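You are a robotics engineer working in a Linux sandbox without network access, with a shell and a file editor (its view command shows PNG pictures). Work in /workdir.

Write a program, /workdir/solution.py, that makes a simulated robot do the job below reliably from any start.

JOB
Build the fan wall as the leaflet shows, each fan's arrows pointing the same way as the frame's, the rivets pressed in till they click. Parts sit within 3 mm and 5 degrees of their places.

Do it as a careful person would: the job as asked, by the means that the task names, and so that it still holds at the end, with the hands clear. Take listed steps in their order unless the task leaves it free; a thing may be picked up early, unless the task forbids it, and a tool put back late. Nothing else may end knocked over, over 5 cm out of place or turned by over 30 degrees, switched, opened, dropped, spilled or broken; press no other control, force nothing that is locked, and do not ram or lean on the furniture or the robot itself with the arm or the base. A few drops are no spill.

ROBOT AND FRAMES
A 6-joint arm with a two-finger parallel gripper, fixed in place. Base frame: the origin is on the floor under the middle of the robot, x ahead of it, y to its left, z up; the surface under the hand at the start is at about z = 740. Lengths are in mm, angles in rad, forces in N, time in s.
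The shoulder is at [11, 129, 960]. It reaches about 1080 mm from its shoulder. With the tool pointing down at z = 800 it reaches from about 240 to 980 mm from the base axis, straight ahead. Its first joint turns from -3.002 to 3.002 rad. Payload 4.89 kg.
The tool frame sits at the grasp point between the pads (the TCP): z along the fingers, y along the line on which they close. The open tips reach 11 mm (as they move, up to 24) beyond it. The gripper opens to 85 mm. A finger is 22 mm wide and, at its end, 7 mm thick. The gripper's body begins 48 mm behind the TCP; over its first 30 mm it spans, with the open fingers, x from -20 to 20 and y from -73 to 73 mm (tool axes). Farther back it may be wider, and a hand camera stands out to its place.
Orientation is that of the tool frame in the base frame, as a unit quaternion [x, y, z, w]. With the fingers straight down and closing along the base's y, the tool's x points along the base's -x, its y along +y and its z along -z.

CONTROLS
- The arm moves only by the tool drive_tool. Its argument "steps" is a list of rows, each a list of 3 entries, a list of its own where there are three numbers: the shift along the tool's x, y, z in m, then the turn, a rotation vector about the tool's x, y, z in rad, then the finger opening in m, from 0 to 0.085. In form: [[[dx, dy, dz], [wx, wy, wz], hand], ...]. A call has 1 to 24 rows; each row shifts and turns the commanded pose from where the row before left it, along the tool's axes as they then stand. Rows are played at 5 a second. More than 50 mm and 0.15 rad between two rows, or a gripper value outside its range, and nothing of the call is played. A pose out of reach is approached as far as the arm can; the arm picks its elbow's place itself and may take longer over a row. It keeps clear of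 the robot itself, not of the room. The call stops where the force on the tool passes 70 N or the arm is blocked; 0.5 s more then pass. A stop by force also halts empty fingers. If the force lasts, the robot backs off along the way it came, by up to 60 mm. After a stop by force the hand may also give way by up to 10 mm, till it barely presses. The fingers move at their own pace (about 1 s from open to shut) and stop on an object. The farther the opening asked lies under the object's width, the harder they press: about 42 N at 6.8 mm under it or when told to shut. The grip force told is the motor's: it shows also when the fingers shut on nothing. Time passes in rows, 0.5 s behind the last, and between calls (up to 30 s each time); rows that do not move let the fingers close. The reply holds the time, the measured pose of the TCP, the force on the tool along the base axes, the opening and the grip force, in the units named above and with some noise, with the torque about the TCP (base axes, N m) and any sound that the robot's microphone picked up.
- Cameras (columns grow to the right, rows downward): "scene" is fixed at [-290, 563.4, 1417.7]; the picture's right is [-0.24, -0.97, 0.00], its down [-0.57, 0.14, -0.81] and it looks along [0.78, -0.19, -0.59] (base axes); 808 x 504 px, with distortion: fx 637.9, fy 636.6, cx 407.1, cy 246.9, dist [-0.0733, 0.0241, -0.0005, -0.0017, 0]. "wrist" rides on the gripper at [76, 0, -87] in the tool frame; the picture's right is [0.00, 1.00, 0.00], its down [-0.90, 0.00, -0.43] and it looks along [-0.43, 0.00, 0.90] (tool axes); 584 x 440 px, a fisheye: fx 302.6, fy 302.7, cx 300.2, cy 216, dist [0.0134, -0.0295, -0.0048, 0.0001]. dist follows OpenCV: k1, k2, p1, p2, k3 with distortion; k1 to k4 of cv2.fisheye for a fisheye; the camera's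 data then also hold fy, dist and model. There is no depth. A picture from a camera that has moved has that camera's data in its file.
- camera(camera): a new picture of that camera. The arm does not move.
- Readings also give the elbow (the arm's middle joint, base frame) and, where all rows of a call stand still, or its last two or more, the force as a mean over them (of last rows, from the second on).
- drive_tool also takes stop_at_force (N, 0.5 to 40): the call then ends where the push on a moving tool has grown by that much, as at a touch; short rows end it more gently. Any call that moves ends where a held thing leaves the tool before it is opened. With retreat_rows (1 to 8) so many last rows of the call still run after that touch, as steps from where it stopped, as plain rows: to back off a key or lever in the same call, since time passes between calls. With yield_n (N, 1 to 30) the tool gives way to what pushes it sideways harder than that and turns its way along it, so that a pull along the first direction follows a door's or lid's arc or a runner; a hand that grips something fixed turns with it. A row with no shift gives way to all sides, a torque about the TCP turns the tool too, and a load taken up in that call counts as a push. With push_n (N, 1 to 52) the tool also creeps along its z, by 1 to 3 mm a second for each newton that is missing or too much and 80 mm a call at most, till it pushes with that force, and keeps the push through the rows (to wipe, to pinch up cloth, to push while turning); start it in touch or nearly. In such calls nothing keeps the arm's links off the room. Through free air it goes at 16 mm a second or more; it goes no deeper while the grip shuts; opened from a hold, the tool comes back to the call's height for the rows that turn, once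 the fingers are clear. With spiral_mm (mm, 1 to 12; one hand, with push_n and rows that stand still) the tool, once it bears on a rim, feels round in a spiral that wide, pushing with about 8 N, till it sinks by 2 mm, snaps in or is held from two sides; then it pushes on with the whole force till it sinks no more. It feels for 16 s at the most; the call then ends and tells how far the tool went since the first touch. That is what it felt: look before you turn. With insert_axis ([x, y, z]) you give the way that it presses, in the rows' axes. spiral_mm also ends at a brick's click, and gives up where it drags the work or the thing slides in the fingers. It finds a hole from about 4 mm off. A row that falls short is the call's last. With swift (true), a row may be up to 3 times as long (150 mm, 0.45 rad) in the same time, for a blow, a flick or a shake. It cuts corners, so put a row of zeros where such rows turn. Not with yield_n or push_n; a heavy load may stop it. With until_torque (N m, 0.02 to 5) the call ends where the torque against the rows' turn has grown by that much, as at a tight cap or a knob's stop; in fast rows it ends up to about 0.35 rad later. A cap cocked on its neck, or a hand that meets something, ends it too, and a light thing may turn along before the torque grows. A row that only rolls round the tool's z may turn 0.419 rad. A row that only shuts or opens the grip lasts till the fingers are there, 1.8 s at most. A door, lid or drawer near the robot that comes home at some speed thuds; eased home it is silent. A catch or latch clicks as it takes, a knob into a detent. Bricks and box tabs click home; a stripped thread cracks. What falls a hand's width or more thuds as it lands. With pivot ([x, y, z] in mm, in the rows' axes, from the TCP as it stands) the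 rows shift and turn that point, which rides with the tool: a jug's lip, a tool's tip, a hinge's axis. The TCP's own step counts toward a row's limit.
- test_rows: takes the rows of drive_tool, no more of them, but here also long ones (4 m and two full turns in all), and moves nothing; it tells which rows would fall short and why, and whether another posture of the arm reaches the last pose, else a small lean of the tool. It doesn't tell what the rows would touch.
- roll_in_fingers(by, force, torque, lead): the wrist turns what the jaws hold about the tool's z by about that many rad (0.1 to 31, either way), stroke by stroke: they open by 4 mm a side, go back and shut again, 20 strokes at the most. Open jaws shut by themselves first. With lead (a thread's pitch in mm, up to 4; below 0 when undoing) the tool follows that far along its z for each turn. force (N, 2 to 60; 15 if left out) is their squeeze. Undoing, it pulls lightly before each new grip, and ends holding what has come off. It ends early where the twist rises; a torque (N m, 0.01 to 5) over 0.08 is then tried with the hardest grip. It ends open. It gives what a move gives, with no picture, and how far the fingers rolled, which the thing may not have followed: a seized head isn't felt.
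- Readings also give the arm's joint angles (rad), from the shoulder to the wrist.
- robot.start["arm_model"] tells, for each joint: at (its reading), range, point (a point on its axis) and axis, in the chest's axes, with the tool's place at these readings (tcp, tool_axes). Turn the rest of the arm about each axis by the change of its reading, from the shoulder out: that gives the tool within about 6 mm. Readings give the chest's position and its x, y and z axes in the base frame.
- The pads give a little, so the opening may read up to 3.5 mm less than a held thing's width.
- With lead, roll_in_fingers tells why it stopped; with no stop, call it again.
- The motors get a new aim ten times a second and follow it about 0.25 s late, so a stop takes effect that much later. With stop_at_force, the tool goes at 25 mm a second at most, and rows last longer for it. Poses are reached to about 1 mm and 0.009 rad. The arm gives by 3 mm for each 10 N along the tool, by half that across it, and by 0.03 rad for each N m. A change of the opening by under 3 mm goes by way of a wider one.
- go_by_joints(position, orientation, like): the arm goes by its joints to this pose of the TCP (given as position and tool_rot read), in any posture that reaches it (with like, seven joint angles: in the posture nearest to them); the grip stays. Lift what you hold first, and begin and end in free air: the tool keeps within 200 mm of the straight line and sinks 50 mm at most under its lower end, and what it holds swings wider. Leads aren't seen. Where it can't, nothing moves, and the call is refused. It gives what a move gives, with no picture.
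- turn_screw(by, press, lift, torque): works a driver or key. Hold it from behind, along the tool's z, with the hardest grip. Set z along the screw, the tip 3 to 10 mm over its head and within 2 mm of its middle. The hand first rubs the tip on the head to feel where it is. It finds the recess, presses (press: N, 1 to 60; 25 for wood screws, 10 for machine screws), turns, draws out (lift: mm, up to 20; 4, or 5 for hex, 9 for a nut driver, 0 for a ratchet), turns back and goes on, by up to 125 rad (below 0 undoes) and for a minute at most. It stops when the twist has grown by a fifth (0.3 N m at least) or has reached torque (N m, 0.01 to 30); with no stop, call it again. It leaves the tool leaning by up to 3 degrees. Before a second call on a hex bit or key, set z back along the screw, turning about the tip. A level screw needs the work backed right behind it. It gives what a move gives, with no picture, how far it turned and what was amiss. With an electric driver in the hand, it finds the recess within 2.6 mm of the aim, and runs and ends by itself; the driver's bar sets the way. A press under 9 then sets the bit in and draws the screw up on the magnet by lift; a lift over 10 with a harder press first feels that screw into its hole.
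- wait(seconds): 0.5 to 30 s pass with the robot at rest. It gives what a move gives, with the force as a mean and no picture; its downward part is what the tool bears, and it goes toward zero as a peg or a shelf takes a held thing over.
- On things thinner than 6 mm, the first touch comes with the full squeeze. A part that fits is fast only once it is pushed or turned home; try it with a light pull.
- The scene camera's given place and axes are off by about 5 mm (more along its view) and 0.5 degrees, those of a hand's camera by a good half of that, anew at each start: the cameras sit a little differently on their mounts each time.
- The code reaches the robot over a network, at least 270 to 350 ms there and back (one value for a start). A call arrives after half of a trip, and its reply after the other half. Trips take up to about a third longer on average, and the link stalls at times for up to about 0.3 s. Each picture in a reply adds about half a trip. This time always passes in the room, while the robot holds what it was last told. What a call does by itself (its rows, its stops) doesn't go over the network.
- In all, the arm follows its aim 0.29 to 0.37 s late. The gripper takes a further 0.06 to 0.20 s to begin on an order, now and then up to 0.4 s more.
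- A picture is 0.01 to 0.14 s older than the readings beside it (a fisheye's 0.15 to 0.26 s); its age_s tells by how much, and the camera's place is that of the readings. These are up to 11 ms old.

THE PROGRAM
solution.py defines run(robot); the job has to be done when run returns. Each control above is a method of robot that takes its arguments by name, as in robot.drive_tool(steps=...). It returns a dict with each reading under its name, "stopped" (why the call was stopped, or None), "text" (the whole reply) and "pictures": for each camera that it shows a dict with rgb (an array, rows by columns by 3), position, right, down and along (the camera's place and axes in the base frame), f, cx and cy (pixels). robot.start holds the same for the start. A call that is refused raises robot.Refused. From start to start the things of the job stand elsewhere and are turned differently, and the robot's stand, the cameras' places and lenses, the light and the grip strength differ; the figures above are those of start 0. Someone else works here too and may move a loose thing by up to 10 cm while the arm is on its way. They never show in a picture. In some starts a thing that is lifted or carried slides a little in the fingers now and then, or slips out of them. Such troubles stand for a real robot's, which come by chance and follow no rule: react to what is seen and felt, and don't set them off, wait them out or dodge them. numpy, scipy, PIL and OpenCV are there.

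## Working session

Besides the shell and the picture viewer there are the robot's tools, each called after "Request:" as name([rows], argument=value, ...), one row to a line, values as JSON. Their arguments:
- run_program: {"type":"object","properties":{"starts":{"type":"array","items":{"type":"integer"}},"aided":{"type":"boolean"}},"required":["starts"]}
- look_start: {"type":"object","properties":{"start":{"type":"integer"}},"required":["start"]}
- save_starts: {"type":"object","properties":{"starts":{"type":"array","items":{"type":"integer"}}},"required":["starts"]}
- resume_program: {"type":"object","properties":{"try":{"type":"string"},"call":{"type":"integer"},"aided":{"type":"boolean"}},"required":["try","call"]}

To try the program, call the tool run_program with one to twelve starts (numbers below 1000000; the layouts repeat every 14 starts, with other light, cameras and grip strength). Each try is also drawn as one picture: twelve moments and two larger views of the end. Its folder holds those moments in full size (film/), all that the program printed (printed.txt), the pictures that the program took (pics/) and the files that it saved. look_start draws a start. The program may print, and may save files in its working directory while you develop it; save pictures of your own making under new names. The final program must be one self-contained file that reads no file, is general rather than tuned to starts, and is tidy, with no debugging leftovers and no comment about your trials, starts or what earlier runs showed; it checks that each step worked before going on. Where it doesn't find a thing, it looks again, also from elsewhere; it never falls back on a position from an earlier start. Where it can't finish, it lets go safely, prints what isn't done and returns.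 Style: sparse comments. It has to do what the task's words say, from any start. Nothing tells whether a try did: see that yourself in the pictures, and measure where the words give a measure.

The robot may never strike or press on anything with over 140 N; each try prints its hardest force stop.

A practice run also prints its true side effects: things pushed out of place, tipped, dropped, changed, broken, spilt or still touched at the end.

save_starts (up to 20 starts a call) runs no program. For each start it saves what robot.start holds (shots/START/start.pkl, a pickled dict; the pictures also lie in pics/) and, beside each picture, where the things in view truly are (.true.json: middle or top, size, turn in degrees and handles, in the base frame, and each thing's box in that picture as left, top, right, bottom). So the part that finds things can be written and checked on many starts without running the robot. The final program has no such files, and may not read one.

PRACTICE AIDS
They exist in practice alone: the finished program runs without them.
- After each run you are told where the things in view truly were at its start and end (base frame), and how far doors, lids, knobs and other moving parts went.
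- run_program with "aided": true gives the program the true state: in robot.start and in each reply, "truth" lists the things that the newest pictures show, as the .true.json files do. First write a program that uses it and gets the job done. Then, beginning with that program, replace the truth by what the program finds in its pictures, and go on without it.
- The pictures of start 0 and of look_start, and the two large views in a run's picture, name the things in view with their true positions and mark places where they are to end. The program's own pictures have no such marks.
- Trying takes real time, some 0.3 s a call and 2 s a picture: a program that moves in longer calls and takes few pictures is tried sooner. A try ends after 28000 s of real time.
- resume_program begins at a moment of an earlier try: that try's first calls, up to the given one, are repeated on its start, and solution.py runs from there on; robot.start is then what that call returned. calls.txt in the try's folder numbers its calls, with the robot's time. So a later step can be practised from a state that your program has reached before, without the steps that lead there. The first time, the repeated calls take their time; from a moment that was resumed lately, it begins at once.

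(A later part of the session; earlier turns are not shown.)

```bash
cd /workdir; ls; ls src dev; wc -l src/*; cat dev/build.py; cat src/f_dbg.py
```

```text
dev
pics
runs
shots
solution.py
src
src_v1
src_v2
src_v3
src_v4
src_v5
src_v6
start0
v
dev:
arm0.py
askew.py
base.py
build.py
case.py
cover.py
crop.py
ed.py
f.sh
fake.py
final_1.py
gcase.py
grille.py
gset.py
gtry.py
holds.py
lib.py
m1.py
m2.py
m3.py
m4.py
m5.py
m6.py
mem.py
mont.py
pics.py
plan.py
props.pkl
s.sh
show.py
slips.py
solution_022.py
startpose.py
starts.py
state_217.pkl
state_219.pkl
survey.py
t1.py
t2.py
tools.py
truth.py
zoom.py

src:
a_geometry.py
b_shapes.py
c_vision.py
d_arm.py
e_job.py
f_dbg.py
  129 src/a_geometry.py
  345 src/b_shapes.py
  416 src/c_vision.py
  139 src/d_arm.py
  867 src/e_job.py
   47 src/f_dbg.py
 1943 total
import sys,glob
s=''.join(open(f).read() for f in sorted(glob.glob('/workdir/src/[a-f]_*.py')))
if 'final' in sys.argv: s='\n'.join(l for l in s.split('\n') if not l.endswith('#dbg')).rstrip()+'\n'
compile(s,'solution.py','exec'); open('/workdir/solution.py','w').write(s); print(s.count('\n'),'lines')


DBG = dict(truth=[], call=0, file=None)  #dbg
def log(*a):  #dbg
    DBG['file'] = DBG['file'] or open('log.txt', 'w')  #dbg
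    print(*[np.round(x, 1).tolist() if isinstance(x, np.ndarray) else x for x in a], file=DBG['file'], flush=True)  #dbg
def note(reply):  #dbg
    extra = [l for l in reply['text'].split('\n') if l.split(':')[0] not in ('time_s', 'mean force', 'position', 'tool_rot', 'ft_force', 'torque', 'width', 'grip_force', 'joint angles', 'elbow', 'chest position', 'chest axes', "joints allow a turn about the tool's z of") and 'as was asked' not in l]  #dbg
    DBG['time'] = reply['time_s']  #dbg
    if extra and reply['time_s'] > 0: log('   >>', str(extra)[:400])  #dbg
def seen(bench, view):  #dbg
    import pickle  #dbg
    log('  look', bench.pictures, 't', DBG['time'], 'w', bench.arm.width); DBG['bias'] = bench.arm.bias  #dbg
    with open('looks.pkl', 'ab') as f: pickle.dump(dict(n=bench.pictures, fix=bench.mount.fix, w=bench.arm.width, held=bench.held and bench.things.index(bench.held), truth=DBG['truth'], things=[(t.shape.name, t.T, t.slot and t.slot.name, t.askew) for t in bench.things]), f)  #dbg
def tell(t):  #dbg
    names = {'frame': 'fan frame', 'fan': 'bay fan', 'guard': 'finger guard', 'top rail': 'top rail', 'rivet': 'push rivet', 'rack': 'guard rack', 'holder': 'rivet holder', 'leaflet': 'leaflet'}  #dbg
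    p = apply(t.T, (0, 0, {'rivet': -9.25, 'guard': 8.5, 'top rail': 18, 'frame': 47, 'rack': 9.5, 'holder': 13}.get(t.shape.name, 0)))  #dbg
    s = '%s(%s%.0f) q%.2f %s' % (t.shape.name, 'askew ' * t.askew, np.degrees(np.arccos(np.clip(t.T[2, 2], -1, 1))), t.share, np.round(p, 1).tolist())  #dbg
    c = [u for u in DBG['truth'] if u['name'] == names[t.shape.name]]  #dbg
    if c:  #dbg
        u = min(c, key=lambda u: norm(p - u['centre']))  #dbg
        s += ' truth%s tilt %s' % (np.round(u['centre'] - p + DBG['bias'], 1).tolist(), u['tilt'])  #dbg
    return s  #dbg
_run = run  #dbg
def run(robot):  #dbg
    class Tap:  #dbg
        def __getattr__(self, name): return getattr(robot, name)  #dbg
        def camera(self, **k):  #dbg
            r = robot.camera(**k); DBG['truth'] = r.get('truth', []); return r  #dbg
        def drive_tool(self, steps, **k):  #dbg
            b = DBG.get('b')  #dbg
            if b and b.held and not k and len(steps) > 2 and DROPS.get(b.held.shape.name, 0) > 0 and b.holds():  #dbg
                T = b.arm.aim  #dbg
                for i, (d, w, h) in enumerate(steps):  #dbg
                    T = T @ pose(1000 * np.array(d), rot(w)); x, y, z = apply(inv(b.frame.T), (T @ b.hold)[:3, 3])  #dbg
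                    if abs(x) < 215 and abs(y - 7) < ZONE and rng.random() < CHANCE:  #dbg
                        DROPS[b.held.shape.name] -= 1; wide = min(0.085, (b.width + 9) / 1000)  #dbg
                        r = robot.drive_tool(steps=steps[:i] + [[d, w, wide] for d, w, _ in (steps[i:] + 2 * [[[0, 0, 0], [0, 0, 0], 0]])[:2]])  #dbg
                        r = robot.drive_tool(steps=[[[0, 0, 0], [0, 0, 0], 0]]); log('  DROP', b.held.shape.name, np.array([x, y, z]), r['width'])  #dbg
                        if r['width'] < 0.5 * b.width: r['stopped'] = 'forced: the held thing left the tool'  #dbg
                        else: r['stopped'] = 'forced, but still held'  #dbg
                        return r  #dbg
            return robot.drive_tool(steps=steps, **k)  #dbg
    rng = np.random.default_rng(int(abs(robot.start['position'][0]) * 10))  #dbg
    _run(Tap())  #dbg
DROPS, ZONE, CHANCE = {}, 75, 0.2  #dbg
```

```bash
cd /workdir; cat src/a_geometry.py src/b_shapes.py
```

```text
"""Builds the fan wall: three fans, three guards, the top rail and four rivets, in that order.

Lengths are in mm, angles in rad; a pose is a 4 x 4 matrix in the base frame.
"""
from collections import namedtuple
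from contextlib import suppress
from copy import copy
from itertools import islice, permutations, product

import cv2
import numpy as np
from numpy import cos, pi, radians as deg, sin
from numpy.linalg import inv, norm
from scipy.ndimage import gaussian_filter
from scipy.spatial.transform import Rotation

X, Y, Z = np.eye(3)
TABLE = 740.0


# ---------------------------------------------------------------- geometry

def rot(vector):
    return cv2.Rodrigues(np.asarray(vector, float))[0]


def rotvec(R):
    return Rotation.from_matrix(R).as_rotvec()


def pose(p=(0, 0, 0), R=np.eye(3)):
    T = np.eye(4)
    T[:3, :3], T[:3, 3] = R, p
    return T


def level(p, yaw):
    return pose(p, rot(Z * yaw))


def down(yaw, lean=0.0):
    """The tool pointing down with its camera on the side away from yaw; a positive lean raises the camera."""
    return rot(Z * yaw) @ np.diag([-1.0, 1, -1]) @ rot(Y * lean)


def apply(T, points):
    return np.asarray(points, float) @ T[:3, :3].T + T[:3, 3]


def shifted(T, by):
    return pose(T[:3, 3] + by, T[:3, :3])


def turned(T, vector, about):
    R = rot(vector)
    return pose(about + R @ (T[:3, 3] - about), R @ T[:3, :3])


def apart(A, B):
    return norm(A[:3, 3] - B[:3, 3]), norm(rotvec(A[:3, :3].T @ B[:3, :3]))


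def unit(v):
    return v / (norm(v, axis=-1, keepdims=True) + 1e-9)


def bearing(v):
    return np.arctan2(v[1], v[0])


def toward(yaw):
    return np.array([cos(yaw), sin(yaw), 0])


def wrap(angle):
    return (angle + pi) % (2 * pi) - pi


def ramp(v, low, high):
    return np.clip((v - low) / (high - low), 0, 1)


def box(x, y, z, T=np.eye(4)):
    """A box as its pose and half sizes; a single number for a range means that far to both sides."""
    low, high = np.array([(-r, r) if np.isscalar(r) else r for r in (x, y, z)], float).T
    return T @ pose((low + high) / 2), (high - low) / 2


def corners_of(T, half):
    return apply(T, half * list(product((-1, 1), repeat=3)))


def first_hit(origin, rays, boxes):
    """The multiple of each ray at which it first enters a box."""
    first = np.full(len(rays), np.inf)
    for T, half in boxes:
        start, along = (origin - T[:3, 3]) @ T[:3, :3], rays @ T[:3, :3] + 1e-9
        a, b = (-half - start) / along, (half - start) / along
        enter, leave = np.minimum(a, b).max(1), np.maximum(a, b).min(1)
        first = np.where((enter < leave) & (leave > 0), np.minimum(first, enter), first)
    return first


def pack(boxes):
    return np.reshape([T for T, _ in boxes], (-1, 4, 4)), np.reshape([half for _, half in boxes], (-1, 3))


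def clearance(balls, packed):
    """The least gap between balls (x, y, z, radius) and boxes."""
    T, half = packed
    local = (balls[None, :, :3] - T[:, None, :3, 3]) @ T[:, :3, :3]
    return (norm(np.maximum(abs(local) - half[:, None], 0), axis=2) - balls[:, 3]).min(initial=999)


def squared(hold, planned):
    """A part's pose in the tool, after the closing pads have centred it and turned it flat."""
    face = hold[:3, :3] @ planned[1, :3]
    hold = turned(hold, np.cross(face, Y), hold[:3, 3])
    return shifted(hold, Y * (planned - hold)[1, 3])


def placed(T, balls):
    return np.c_[apply(T, balls[:, :3]), balls[:, 3]]


def lowest(T, balls):
    return (placed(T, balls) @ (0, 0, 1, -1)).min()


# ---------------------------------------------------------------- the things

# Weights of red, green and blue that are greater inside an outline than outside it.
PALE, DARK, HOLE = (1, 0, 0), (0, -1, 0), (0, 0, -1)
BLUE, ORANGE, GOLD = (-.7, 0, .7), (.4, -.3, -.5), (.5, .8, -.5)
# A round edge shows only as part of an outline.
ROUND, SHARP, PAINTED = range(3)


def edge(a, b, face, other, colour, kind, step):
    """Rows of: point, direction, the normals of the two faces that meet there, colour, kind."""
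    n = max(1, int(round(norm(b - a) / step)))
    t = np.arange(1, n + 1)[:, None] / (n + 1)
    return np.c_[a + t * (b - a), np.tile(np.r_[unit(b - a), face, other, colour, kind], (n, 1))]


def sides(corners):
    corners = np.array(corners, float)
    return zip(corners, np.roll(corners, -1, 0))


def drawn(corners, z, colour, step=3):
    """The outline of a mark on a top face; corners run anticlockwise."""
    return np.vstack([edge(np.r_[a, z], np.r_[b, z], Z, np.cross(unit(np.r_[b - a, 0]), Z), colour, PAINTED, step)
                      for a, b in sides(corners)])


def prism(corners, low, high, colour, step=5):
    rows, lines = [], list(sides(corners))
    normals = [np.cross(unit(np.r_[b - a, 0]), Z) for a, b in lines]
    for i, (a, b) in enumerate(lines):
        rows += [edge(np.r_[a, high], np.r_[b, high], Z, normals[i], colour, SHARP, step),
                 edge(np.r_[a, low], np.r_[b, low], -Z, normals[i], colour, SHARP, step)]
        if np.cross(normals[i - 1], normals[i])[2] > 0:
            rows.append(edge(np.r_[a, low], np.r_[a, high], normals[i - 1], normals[i], colour, SHARP,
                             min(step, (high - low) / 3)))
    return np.vstack(rows)


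def bevelled(half, bevel, colour):
    rows = []
    for along, first, second in permutations((X, Y, Z)):
        for a, b in product(both(first), both(second)):
            middle, reach = half * (a + b) - bevel * b, (half - bevel) * along
            rows.append(edge(middle - reach, middle + reach, a, unit(a + b), colour, ROUND, 4))
    return np.vstack(rows)


def carried(T, rows):
    vectors = (rows[:, 3:12].reshape(-1, 3) @ T[:3, :3].T).reshape(-1, 9)
    return np.c_[apply(T, rows[:, :3]), vectors, rows[:, 12:]]


def rect(x, y, at=(0, 0)):
    (x0, x1), (y0, y1) = [(-r, r) if np.isscalar(r) else r for r in (x, y)]
    return np.array([(x0, y0), (x1, y0), (x1, y1), (x0, y1)], float) + at


def circle(r, at=(0, 0), n=12):
    a = np.arange(n) * 2 * pi / n
    return r * np.c_[cos(a), sin(a)] + at


def arrow(x, tail, neck, tip, shaft, head):
    return np.array([(-shaft, tail), (shaft, tail), (shaft, neck), (head, neck), (0, tip), (-head, neck),
                     (-shaft, neck)]) + (x, 0)


def spots(xs, ys):
    return np.array([(x, y) for x in xs for y in ys], float)


def both(*values):
    return [s * v for v in values for s in (-1, 1)]


def ring(x, y, step):
    return np.vstack([np.linspace(a, b, max(2, int(norm(b - a) / step)), endpoint=False)
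                      for a, b in sides(rect(x, y))])


def finger_tip(width):
    """How far the fingers reach beyond the TCP."""
    return np.sqrt(57.14 ** 2 - (width / 2 - 4.925) ** 2) - 33.0


def hand_boxes(width):
    w, tip = width / 2, finger_tip(width)
    half = [(11.5, (w - .3, w + 13.5), (tip - 42, tip + .5)), (17, (w, w + 33), (-62, tip - 37)),
            (20, (min(w, 18) - 1, 78), (-95, tip - 52))]
    return [box(x, sorted(s * np.array(y)), z) for x, y, z in half for s in (-1, 1)] + [box(28, 42, (-95, -46))]


def hand_balls(width):
    w, tip = width / 2, finger_tip(width)
    half = [(x, w + 3.5, tip - z, 3.5) for x in (-7.5, 0, 7.5) for z in (3.5, 11, 21, 33)]
    half += [(x, w + 6.5, tip - z, 6.5) for x in both(1.5) for z in (13.5, 22, 31)]
    half += [(x, y, z, r) for x in both(7) for y, z, r in (
        (w + 9, tip - 45, 10), (w + 26, tip - 50, 11), (w / 2 + 9, -55, 14), (w / 2 + 40, -60, 15), (60, -80, 17))]
    body = [(0, 0, -z, 46) for z in (92, 130, 165)] + [(0, 0, -z, 53) for z in (205, 245, 280)]
    body += [(83, 0, -101, 33), (55, 0, -125, 16), (-45, 0, -130, 26)]
    return np.vstack([half, np.array(half) * (1, -1, 1, 1), body])


Slot = namedtuple('Slot', 'name shape T entry tip release')


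class Grip:
    """The tool's pose on a part; only an exact grip serves to fit the part."""

    def __init__(self, T, width, opening, cost=0.0, exact=False):
        self.T, self.width, self.opening, self.cost, self.exact = T, width, opening, cost, exact


class Shape:
    """Twins are turns that change nothing; alikes are turns that change little but matter."""

    def __init__(self, name, looks, boxes, edges, symmetry=1, alikes=()):
        self.name, self.looks, self.boxes, self.rows, self.grips = name, looks.split(), boxes, edges, []
        self.twins = [level((0, 0, 0), 2 * pi * i / symmetry) for i in range(symmetry)]
        self.alikes = alikes
        self.balls = np.vstack([self.fill(T, half) for T, half in boxes])
        self.corners = np.vstack([corners_of(*b) for b in boxes])

    @staticmethod
    def fill(T, half):
        r = min(half.min(), 12)
        axes = [np.linspace(r - h, h - r, int(np.ceil((h - r) / max(r, 6))) + 1) for h in half]
        points = np.stack(np.meshgrid(*axes), -1).reshape(-1, 3)
        return np.c_[apply(T, points), np.full(len(points), r)]

    def edges(self, eye):
        return self.rows

    def take(self, tips, width, opening, cost, exact):
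        """Adds a grip, with the hand either way round."""
        for twin in self.twins if len(self.twins) == 2 else self.twins[:1]:
            for roll in (0, pi):
                T = twin @ tips @ level(-finger_tip(width) * Z, roll)
                if not any(np.allclose(T, grip.T) for grip in self.grips):
                    self.grips.append(Grip(T, width, opening, cost, exact))


class Rivet(Shape):
    """Round things have outlines that depend on where they are seen from."""

    def edges(self, eye):
        front = unit(eye * (1, 1, 0))
        rows = []
        for side in both(np.cross(Z, front)):
            rows += [edge(8.5 * side - 4.5 * Z, 8.5 * side + 5.5 * Z, front, side, ORANGE, PAINTED, 2),
                     edge(2.6 * side - 21 * Z, 2.6 * side - 6 * Z, front, side, ORANGE, PAINTED, 2)]
        for r, z, n, face in ((8.3, 6.25, 24, Z), (8.3, -4.75, 24, -Z), (.6, -24.75, 8, -Z)):
            rows += [edge(np.r_[a, z], np.r_[b, z], face, unit(np.r_[a + b, 0]), ORANGE, ROUND, 9)
                     for a, b in sides(circle(r, n=n))]
        return np.vstack(rows)


BAYS, HOLES, ROW = (-98, 0, 98), (-147, -49, 49, 147), 12
POSTS = ((-170, -138.5), (-57.5, -40.5), (40.5, 57.5), (138.5, 170))
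UPRIGHT, FLIP = pose(R=rot(X * pi / 2)), pose(R=rot(X * pi))
BOARD = pose((0, -96, 1), rot(X * deg(63)))

QUARTERS = [pose(R=rot(Y * pi / 2 * i)) for i in (1, 2, 3)]

FRAME = Shape('frame', 'pale', [box(180, 55, (0, 4))] + [box(x, (-21.5, 35.5), (4, 85)) for x in POSTS], np.vstack(
    [drawn(rect(180, 55), 4, PALE, 12)] + [drawn(rect(x, (-21.5, 35.5)), 85, PALE, 5) for x in POSTS]
    + [drawn(rect(3.65, 3.65, (x, ROW)), 85, DARK) for x in HOLES]
    + [drawn(arrow(x, -51, -38.2, -25.3, 3.6, 11.1), 4, DARK, 4) for x in BAYS]))
FAN = Shape('fan', 'dark', [box(40, 19, 40)], np.vstack(
    [prism(rect(40, 19), -40, 40, DARK, 7)] + [drawn(arrow(x, -14, 0, 15.5, 4.3, 12), 40, PALE) for x in both(20.3)]
    + [carried(FLIP, drawn(rect(2.2, 8.3, (x, 0)), 40, GOLD)) for x in (-8, 0, 8)]),
    alikes=QUARTERS + [FLIP @ T for T in [np.eye(4)] + QUARTERS])
GUARD = Shape('guard', 'pale busy', [box(40, 2.5, 40), box(13, 2.5, (40, 57))], carried(UPRIGHT, prism(
    [(-40, -40), (40, -40), (40, 40), (13, 40), (13, 57), (-13, 57), (-13, 40), (-40, 40)], -2.5, 2.5, PALE, 7)),
    2, QUARTERS)
GUARD.rows[GUARD.rows[:, 2] * abs(GUARD.rows[:, 4]) > 56, 12:15] = DARK  # the tab's top lies in the fingers' shadow
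# Points of a guard's rings and spokes, and of the gaps between them, with their weights.
GRILLE = np.array([(r * cos(a), 0, r * sin(a), weight) for a in deg(np.add.outer(range(0, 360, 90), both(9, 27))).flat
                   for r, weight in zip(np.linspace(5.65, 31.65, 9), (-.5, 1, -1, 1, -1, 1, -1, 1, -.5))]
                  + [(r * cos(a + s / r), 0, r * sin(a + s / r), -.5 if s else 1) for a in deg(range(45, 360, 90))
                     for r in (18.65, 25.15, 31.65, 39, 43) for s in (-3.5, 0, 3.5)])
RAIL = Shape('top rail', 'blue', [box(170, 15, (0, 10)), box(26, 6, (27, 35)), box(26, 5, (10, 27))], np.vstack(
    [prism(rect(170, 15), 0, 10, BLUE, 8), carried(pose(31 * Z), bevelled(np.array([27, 7, 5]), 2.6, HOLE))]
    + [edge(np.array([x, -5, 10]), np.array([x, 5, 10]), Z, X * np.sign(x), HOLE, PAINTED, 2) for x in both(27)]
    + [drawn(circle(3.1, (x, 0), 8), 10, HOLE) for x in both(49, 147, 161.5)]), 2,
    [turned(np.eye(4), X * pi / 4 * i, 5 * Z) for i in range(1, 8)])
RIVET = Rivet('rivet', 'orange', [box(6, 6, (-4.75, 6.25)), box(1.8, 1.8, (-24.75, -4.75))], None, 24)
RACK = Shape('rack', 'dark', [box(46, 63, (0, 6))] + [box(42, (y - 8, y + 8), (6, 19)) for y in (-45, 0, 45)],
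             prism(rect(46, 63), 0, 6, DARK), 2)
HOLDER = Shape('holder', 'dark', [box(88, 20, (0, 26))], prism(rect(88, 20), 0, 26, DARK), 2)
LEAFLET = Shape('leaflet', 'pale busy', [box(210, 96.5, (0, 3)), box(150, (-20, 90), (0, 130))]
                + [box(210, y, 2, BOARD) for y in ((0, 70), (70, 150), (150, 297))],
                np.vstack([drawn(rect(210, 96.5), 2, PALE, 12),
                           carried(BOARD, prism(rect(210, (0, 297)), -1, 1, PALE, 12))]))


class Rest:
    """Ways for a shape to rest on the table that look alike from above, by their marks (look, height, spots)."""

    def __init__(self, shape, ways, period, marks, cell=3.0, turn=deg(5), least=0.62):
        self.shape, self.ways, self.period, self.marks = shape, ways, period, marks
        self.T, self.cell, self.turn, self.least = ways[0], cell, turn, least

    def take(self, tips, yaw, leans, width, opening, cost=0.0, exact=True):
        """Adds grips with the fingertips at this point, closing across yaw; leans (degrees) point toward yaw."""
        for lean in deg(leans):
            point = np.r_[tips[:2], max(tips[2], 1.8 + 11 * abs(sin(lean)))]
            self.shape.take(inv(self.T) @ pose(point, down(yaw + pi, lean)), width, opening, cost, exact)


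def tumbled(height, *turns, spins=2):
    return [level(height * Z, 2 * pi * i / spins) @ pose(R=rot(turn)) for turn in turns for i in range(spins)]


FAN_ARROWS = np.vstack([spots(both(20.3), (-10, -5, 1, 6)), spots(both(14.5, 26), [3])])
FRAME_STANDS = Rest(FRAME, tumbled(0, 0 * Z), 2 * pi, [
    ('pale', 85, spots(both(49, 146, 163), (-14, -2, 28))),
    ('clear', 4, ring(189, 64, 45)),
    ('pale', 4, spots(both(25, 70, 125, 174), both(49))),
    ('ever pale', 4, spots(both(25, 70, 125), both(30)))], 4, deg(2), 0.55)
FAN_STANDS = Rest(FAN, tumbled(40, 0 * Z), pi, [
    ('dark', 80, np.vstack([spots((-36, 0, 36), (-14, 0, 14)), spots(both(11, 30), (-12, -6, 14))])),
    ('pale', 80, FAN_ARROWS),
    ('clear', 80, ring(46, 25, 20))], 2.5, least=0.55)
GUARD_STANDS = Rest(GUARD, [pose(46 * Z)], pi, [
    ('pale', 86, spots(both(18, 27, 37), [0])),
    ('pale', 103, spots((-10, 0, 10), [0])),
    ('ever dim', 86, np.vstack([spots(both(20, 35), both(7)), spots(both(44), (0, 0))])),
    ('ever dim', 103, spots((-8, 8), both(7)))], 1.5, deg(3))
RAIL_LIES = Rest(RAIL, [pose()], pi, [
    ('blue', 10, spots(both(65, 100, 130, 165), both(9))),
    ('clear', 10, np.vstack([spots(both(60, 110, 160), both(22)), spots(both(177), (-8, 0, 8))])),
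    ('dark', 36, spots((-20, 0, 20), [0]))], 3, deg(2))
RIVET_LIES = Rest(RIVET, [pose(8.5 * Z, rot(-Y * pi / 2))], 2 * pi, [
    ('ever orange', 8.5, spots((-3, 3), (-5, 0, 5))),
    ('ever orange', 8.5, spots((11, 15, 19), [0])),
    ('ever grey', 8.5, np.vstack([spots((14, 20), both(7)), spots([-13], (-5, 0, 5)), spots([0], both(14))])),
    ('clear', 8.5, circle(24, (9, 0), 10))], 1.5, deg(8), 0.55)
RACK_STANDS = Rest(RACK, [pose()], pi, [
    ('ever dark', 6, spots((-40, -15, 15, 40), both(22, 58))),
    ('ever dark', 6, spots(both(42), both(15, 30))),
    ('clear', 6, ring(53, 70, 25))], 3, deg(3))
HOLDER_STANDS = Rest(HOLDER, [pose()], pi, [
    ('dark', 26, spots(both(10, 45, 82), both(14))),
    ('clear', 26, ring(95, 27, 22))], 3, deg(3))
LEAFLET_STANDS = Rest(LEAFLET, tumbled(0, 0 * Z), 2 * pi, [
    ('pale', 10, spots(np.linspace(-200, 200, 11), [-91])),
    ('clear', 0, spots(np.linspace(-200, 200, 11), [-108])),
    ('pale', 80, spots(both(203, 203), [-55])),
    ('ever pale', 2, spots(both(202), (-70, -20, 30, 85))),
    ('clear', 2, spots(both(222), (-90, -60, -20, 30)))], 5, deg(2), 0.55)
FAN_FLAT = Rest(FAN, tumbled(19, X * pi / 2, -X * pi / 2, spins=4), pi / 2, [
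    ('dark', 38, np.vstack([ring(37, 37, 18), circle(26, n=8)])),
    ('clear', 38, ring(47, 47, 20))], 2.5, least=0.55)
FAN_ON_SIDE = Rest(FAN, tumbled(40, Y * pi / 2, -Y * pi / 2, Y * pi), pi, [
    ('dark', 80, spots((-36, -20, 0, 20, 36), (-14, 0, 14))),
    ('clear', 80, ring(46, 25, 20))], 2.5, least=0.55)
GUARD_FLAT = Rest(GUARD, tumbled(2.5, -X * pi / 2, spins=4), pi / 2, [
    ('ever pale', 5, ring(37.5, 37.5, 12)),
    ('clear', 5, np.vstack([spots(both(46), both(22, 36)), spots(both(22, 36), both(46))]))], 2, deg(4), 0.55)
RAIL_ON_SIDE = Rest(RAIL, [level((0, 0, 15), a) @ pose(5 * Y, rot(X * pi / 2)) for a in (0, pi)], pi, [
    ('blue', 30, spots(both(10, 65, 100, 130, 165), [0])),
    ('clear', 30, np.vstack([spots(both(60, 110, 160), both(12)), spots(both(177), [0])]))], 3, deg(1.5))
RAIL_LEANS = Rest(RAIL, [level((0, 0, 0), a) @ pose((0, 0, 17.3), rot(X * deg(107.1))) for a in (0, pi)], pi, [
    ('blue', 30, spots(both(10, 65, 100, 130, 165), [0])),
    ('clear', 30, np.vstack([spots(both(60, 110, 160), both(15)), spots(both(177), [0])]))], 3, deg(1.5))
RIVET_ON_HEAD = Rest(RIVET, [shifted(FLIP, 6.25 * Z)], 0.1, [
    ('ever orange', 12.5, circle(6, n=8)),
    ('ever orange', 26, spots([0], [0])),
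    ('clear', 6, circle(15, n=10))], 1.5, 0.1)

for lean in (0, 12, 24, 36, 45):
    FAN_STANDS.take((0, 0, 46 + 12 * ramp(lean, 24, 45)), 0, both(lean), 38, 58, (lean / 15) ** 1.5)
for close, width, opening in ((Y, 38, 58), (X, 80, 85), (Z, 80, 85)):
    for angle in deg(np.arange(0, 360, 15)):
        ahead = rot(close * angle) @ np.roll(close, 1)
        short = max(-3, abs(ahead) @ (40, 19, 40) - 42)
        FAN.take(pose(-short * ahead, np.c_[np.cross(close, ahead), close, ahead]), width, opening, width / 25, False)
for lean in (0, 10, 20, 30):
    GUARD_STANDS.take((0, 0, 88.5 + 11 * sin(deg(lean))), 0, both(lean), 5, 24, lean / 10)
for lean in (35, 45, 52):
    GUARD_FLAT.take((0, 49 - 11 * cos(deg(lean)), 0), -pi / 2, [lean], 26, 42, 8)
GUARD_FLAT.take((0, 52, 0), -pi / 2, both(0, 18), 26, 42, 5, False)
for place, yaw in (((0, 0, 0), pi / 2), ((27, 0, 0), 0), ((-27, 0, 0), 0)):
    GUARD_FLAT.take(place, yaw, both(0, 18, 36, 52), 80, 85, 3 + abs(place[0]) / 10, False)
RAIL_LIES.take((0, 0, 15), 0, both(0, 12, 24), 14, 38)
for angle in deg(np.arange(-105, 106, 15)):
    ahead = rot(X * angle) @ -Z
    RAIL.take(pose(31 * Z + 5 * ahead, np.c_[np.cross(X, ahead), X, ahead]), 54, 74, 3, False)
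for lean in (30, 35, 40, 45):
    RIVET_LIES.take((12.2 - 11 * cos(deg(lean)), 0, 0), 0, [lean], 17, 32, abs(lean - 35) / 5)
for end, skew, back in product((0, pi), deg([0, *both(15, 30)]), (0, 6)):
    RIVET_LIES.take(6 * Z - back * toward(end + skew), end + skew, (0, 20, 35, 45, 52), 17 + 7 * abs(skew), 30,
                    2 + 5 * abs(skew) + back / 6, False)
for side, skew, lean in product(both(pi / 2), deg([0, -18, 18]), (0, 15, 30, 45, 55)):
    RIVET_LIES.take((-0.75, 0, 8.5) - 3.6 * down(side + skew + pi, deg(lean))[:, 2], side + skew, [lean],
                    11 + 8 * abs(skew), 24, 2.5 + 12 * abs(skew), False)
for yaw, ahead in product(deg(np.arange(0, 360, 30)), (4, -4)):
    RIVET_ON_HEAD.take(ahead * toward(yaw), yaw, (35, 45) if ahead > 0 else (0, 22, 45), 17, 30, 4, False)

STOPOVERS = {FAN: [FAN_STANDS.T, *FAN_ON_SIDE.ways[:4:2], *FAN_FLAT.ways[::4]], GUARD: [GUARD_FLAT.T],
             RAIL: [RAIL_LIES.T, RAIL_ON_SIDE.T], RIVET: [RIVET_LIES.T, RIVET_ON_HEAD.T]}
RESTS = [FRAME_STANDS, LEAFLET_STANDS, RAIL_LIES, FAN_STANDS, RACK_STANDS, GUARD_STANDS, HOLDER_STANDS, RIVET_LIES,
         FAN_FLAT, FAN_ON_SIDE, GUARD_FLAT, RAIL_ON_SIDE, RAIL_LEANS, RIVET_ON_HEAD]
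STOCK = {RAIL: 1, FAN: 3, RACK: 1, GUARD: 3, HOLDER: 1, RIVET: 4}
# Where to feel for an opening: along the pads, where the hold is less certain, and across them.
PECKS = [(x, 0) for x in (0, *both(1.4, 2.8, 4.2, 5.6))] + [(x, y) for x in (0, *both(2)) for y in both(1.5)]
ENTRY_FORCE = {FAN: 5, GUARD: 4, RAIL: 6, RIVET: 4}
PRESSED = TABLE + 100.7
SLOTS = ([Slot(f'fan {i + 1}', FAN, pose((x, ROW, 44)), 81, -40 * Z, 16) for i, x in enumerate(BAYS)]
         + [Slot(f'guard {i + 1}', GUARD, pose((x, -14.5, 44)), 81, -40 * Z, 13) for i, x in enumerate(BAYS)]
         + [Slot('the top rail', RAIL, pose((0, ROW, 85)), 9, 0 * Z, 14)]
         + [Slot(f'rivet {i + 1}', RIVET, pose((x, ROW, 108.7)), 11, -24.75 * Z, 9) for i, x in enumerate(HOLES)])


def laying(shape, way, grip):
    """The pose over the table in which this grip lets a part go so that it rests in this way, if there is one."""
    poses = [way @ twin for twin in shape.twins if (way @ twin @ grip.T)[2, 2] < -0.55]
    if not poses:
        return None
    T = min(poses, key=lambda T: abs((T @ grip.T)[2, 1]))
    drop = max(0, 1.5 - lowest(T @ grip.T, hand_balls(grip.width)))
    return shifted(T, drop * Z) if drop < 4 else None


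class Thing:
    """A thing is askew if it doesn't simply rest on the table."""

    def __init__(self, shape, T, askew=False):
        self.shape, self.T, self.askew = shape, T, askew
        self.slot, self.share, self.support = None, 0.0, 0

    def boxes(self, grow=0.0):
        own = self.shape.boxes + ([box(8.5, 8.5, 6.25)] if self.shape is RIVET and grow >= 0 else [])
        return [(self.T @ T, half + grow) for T, half in own]

    def moved(self, T):
        return Thing(self.shape, T, self.askew)


def boxes_of(things, grow=0.0):
    return [b for thing in things for b in thing.boxes(grow)]
```

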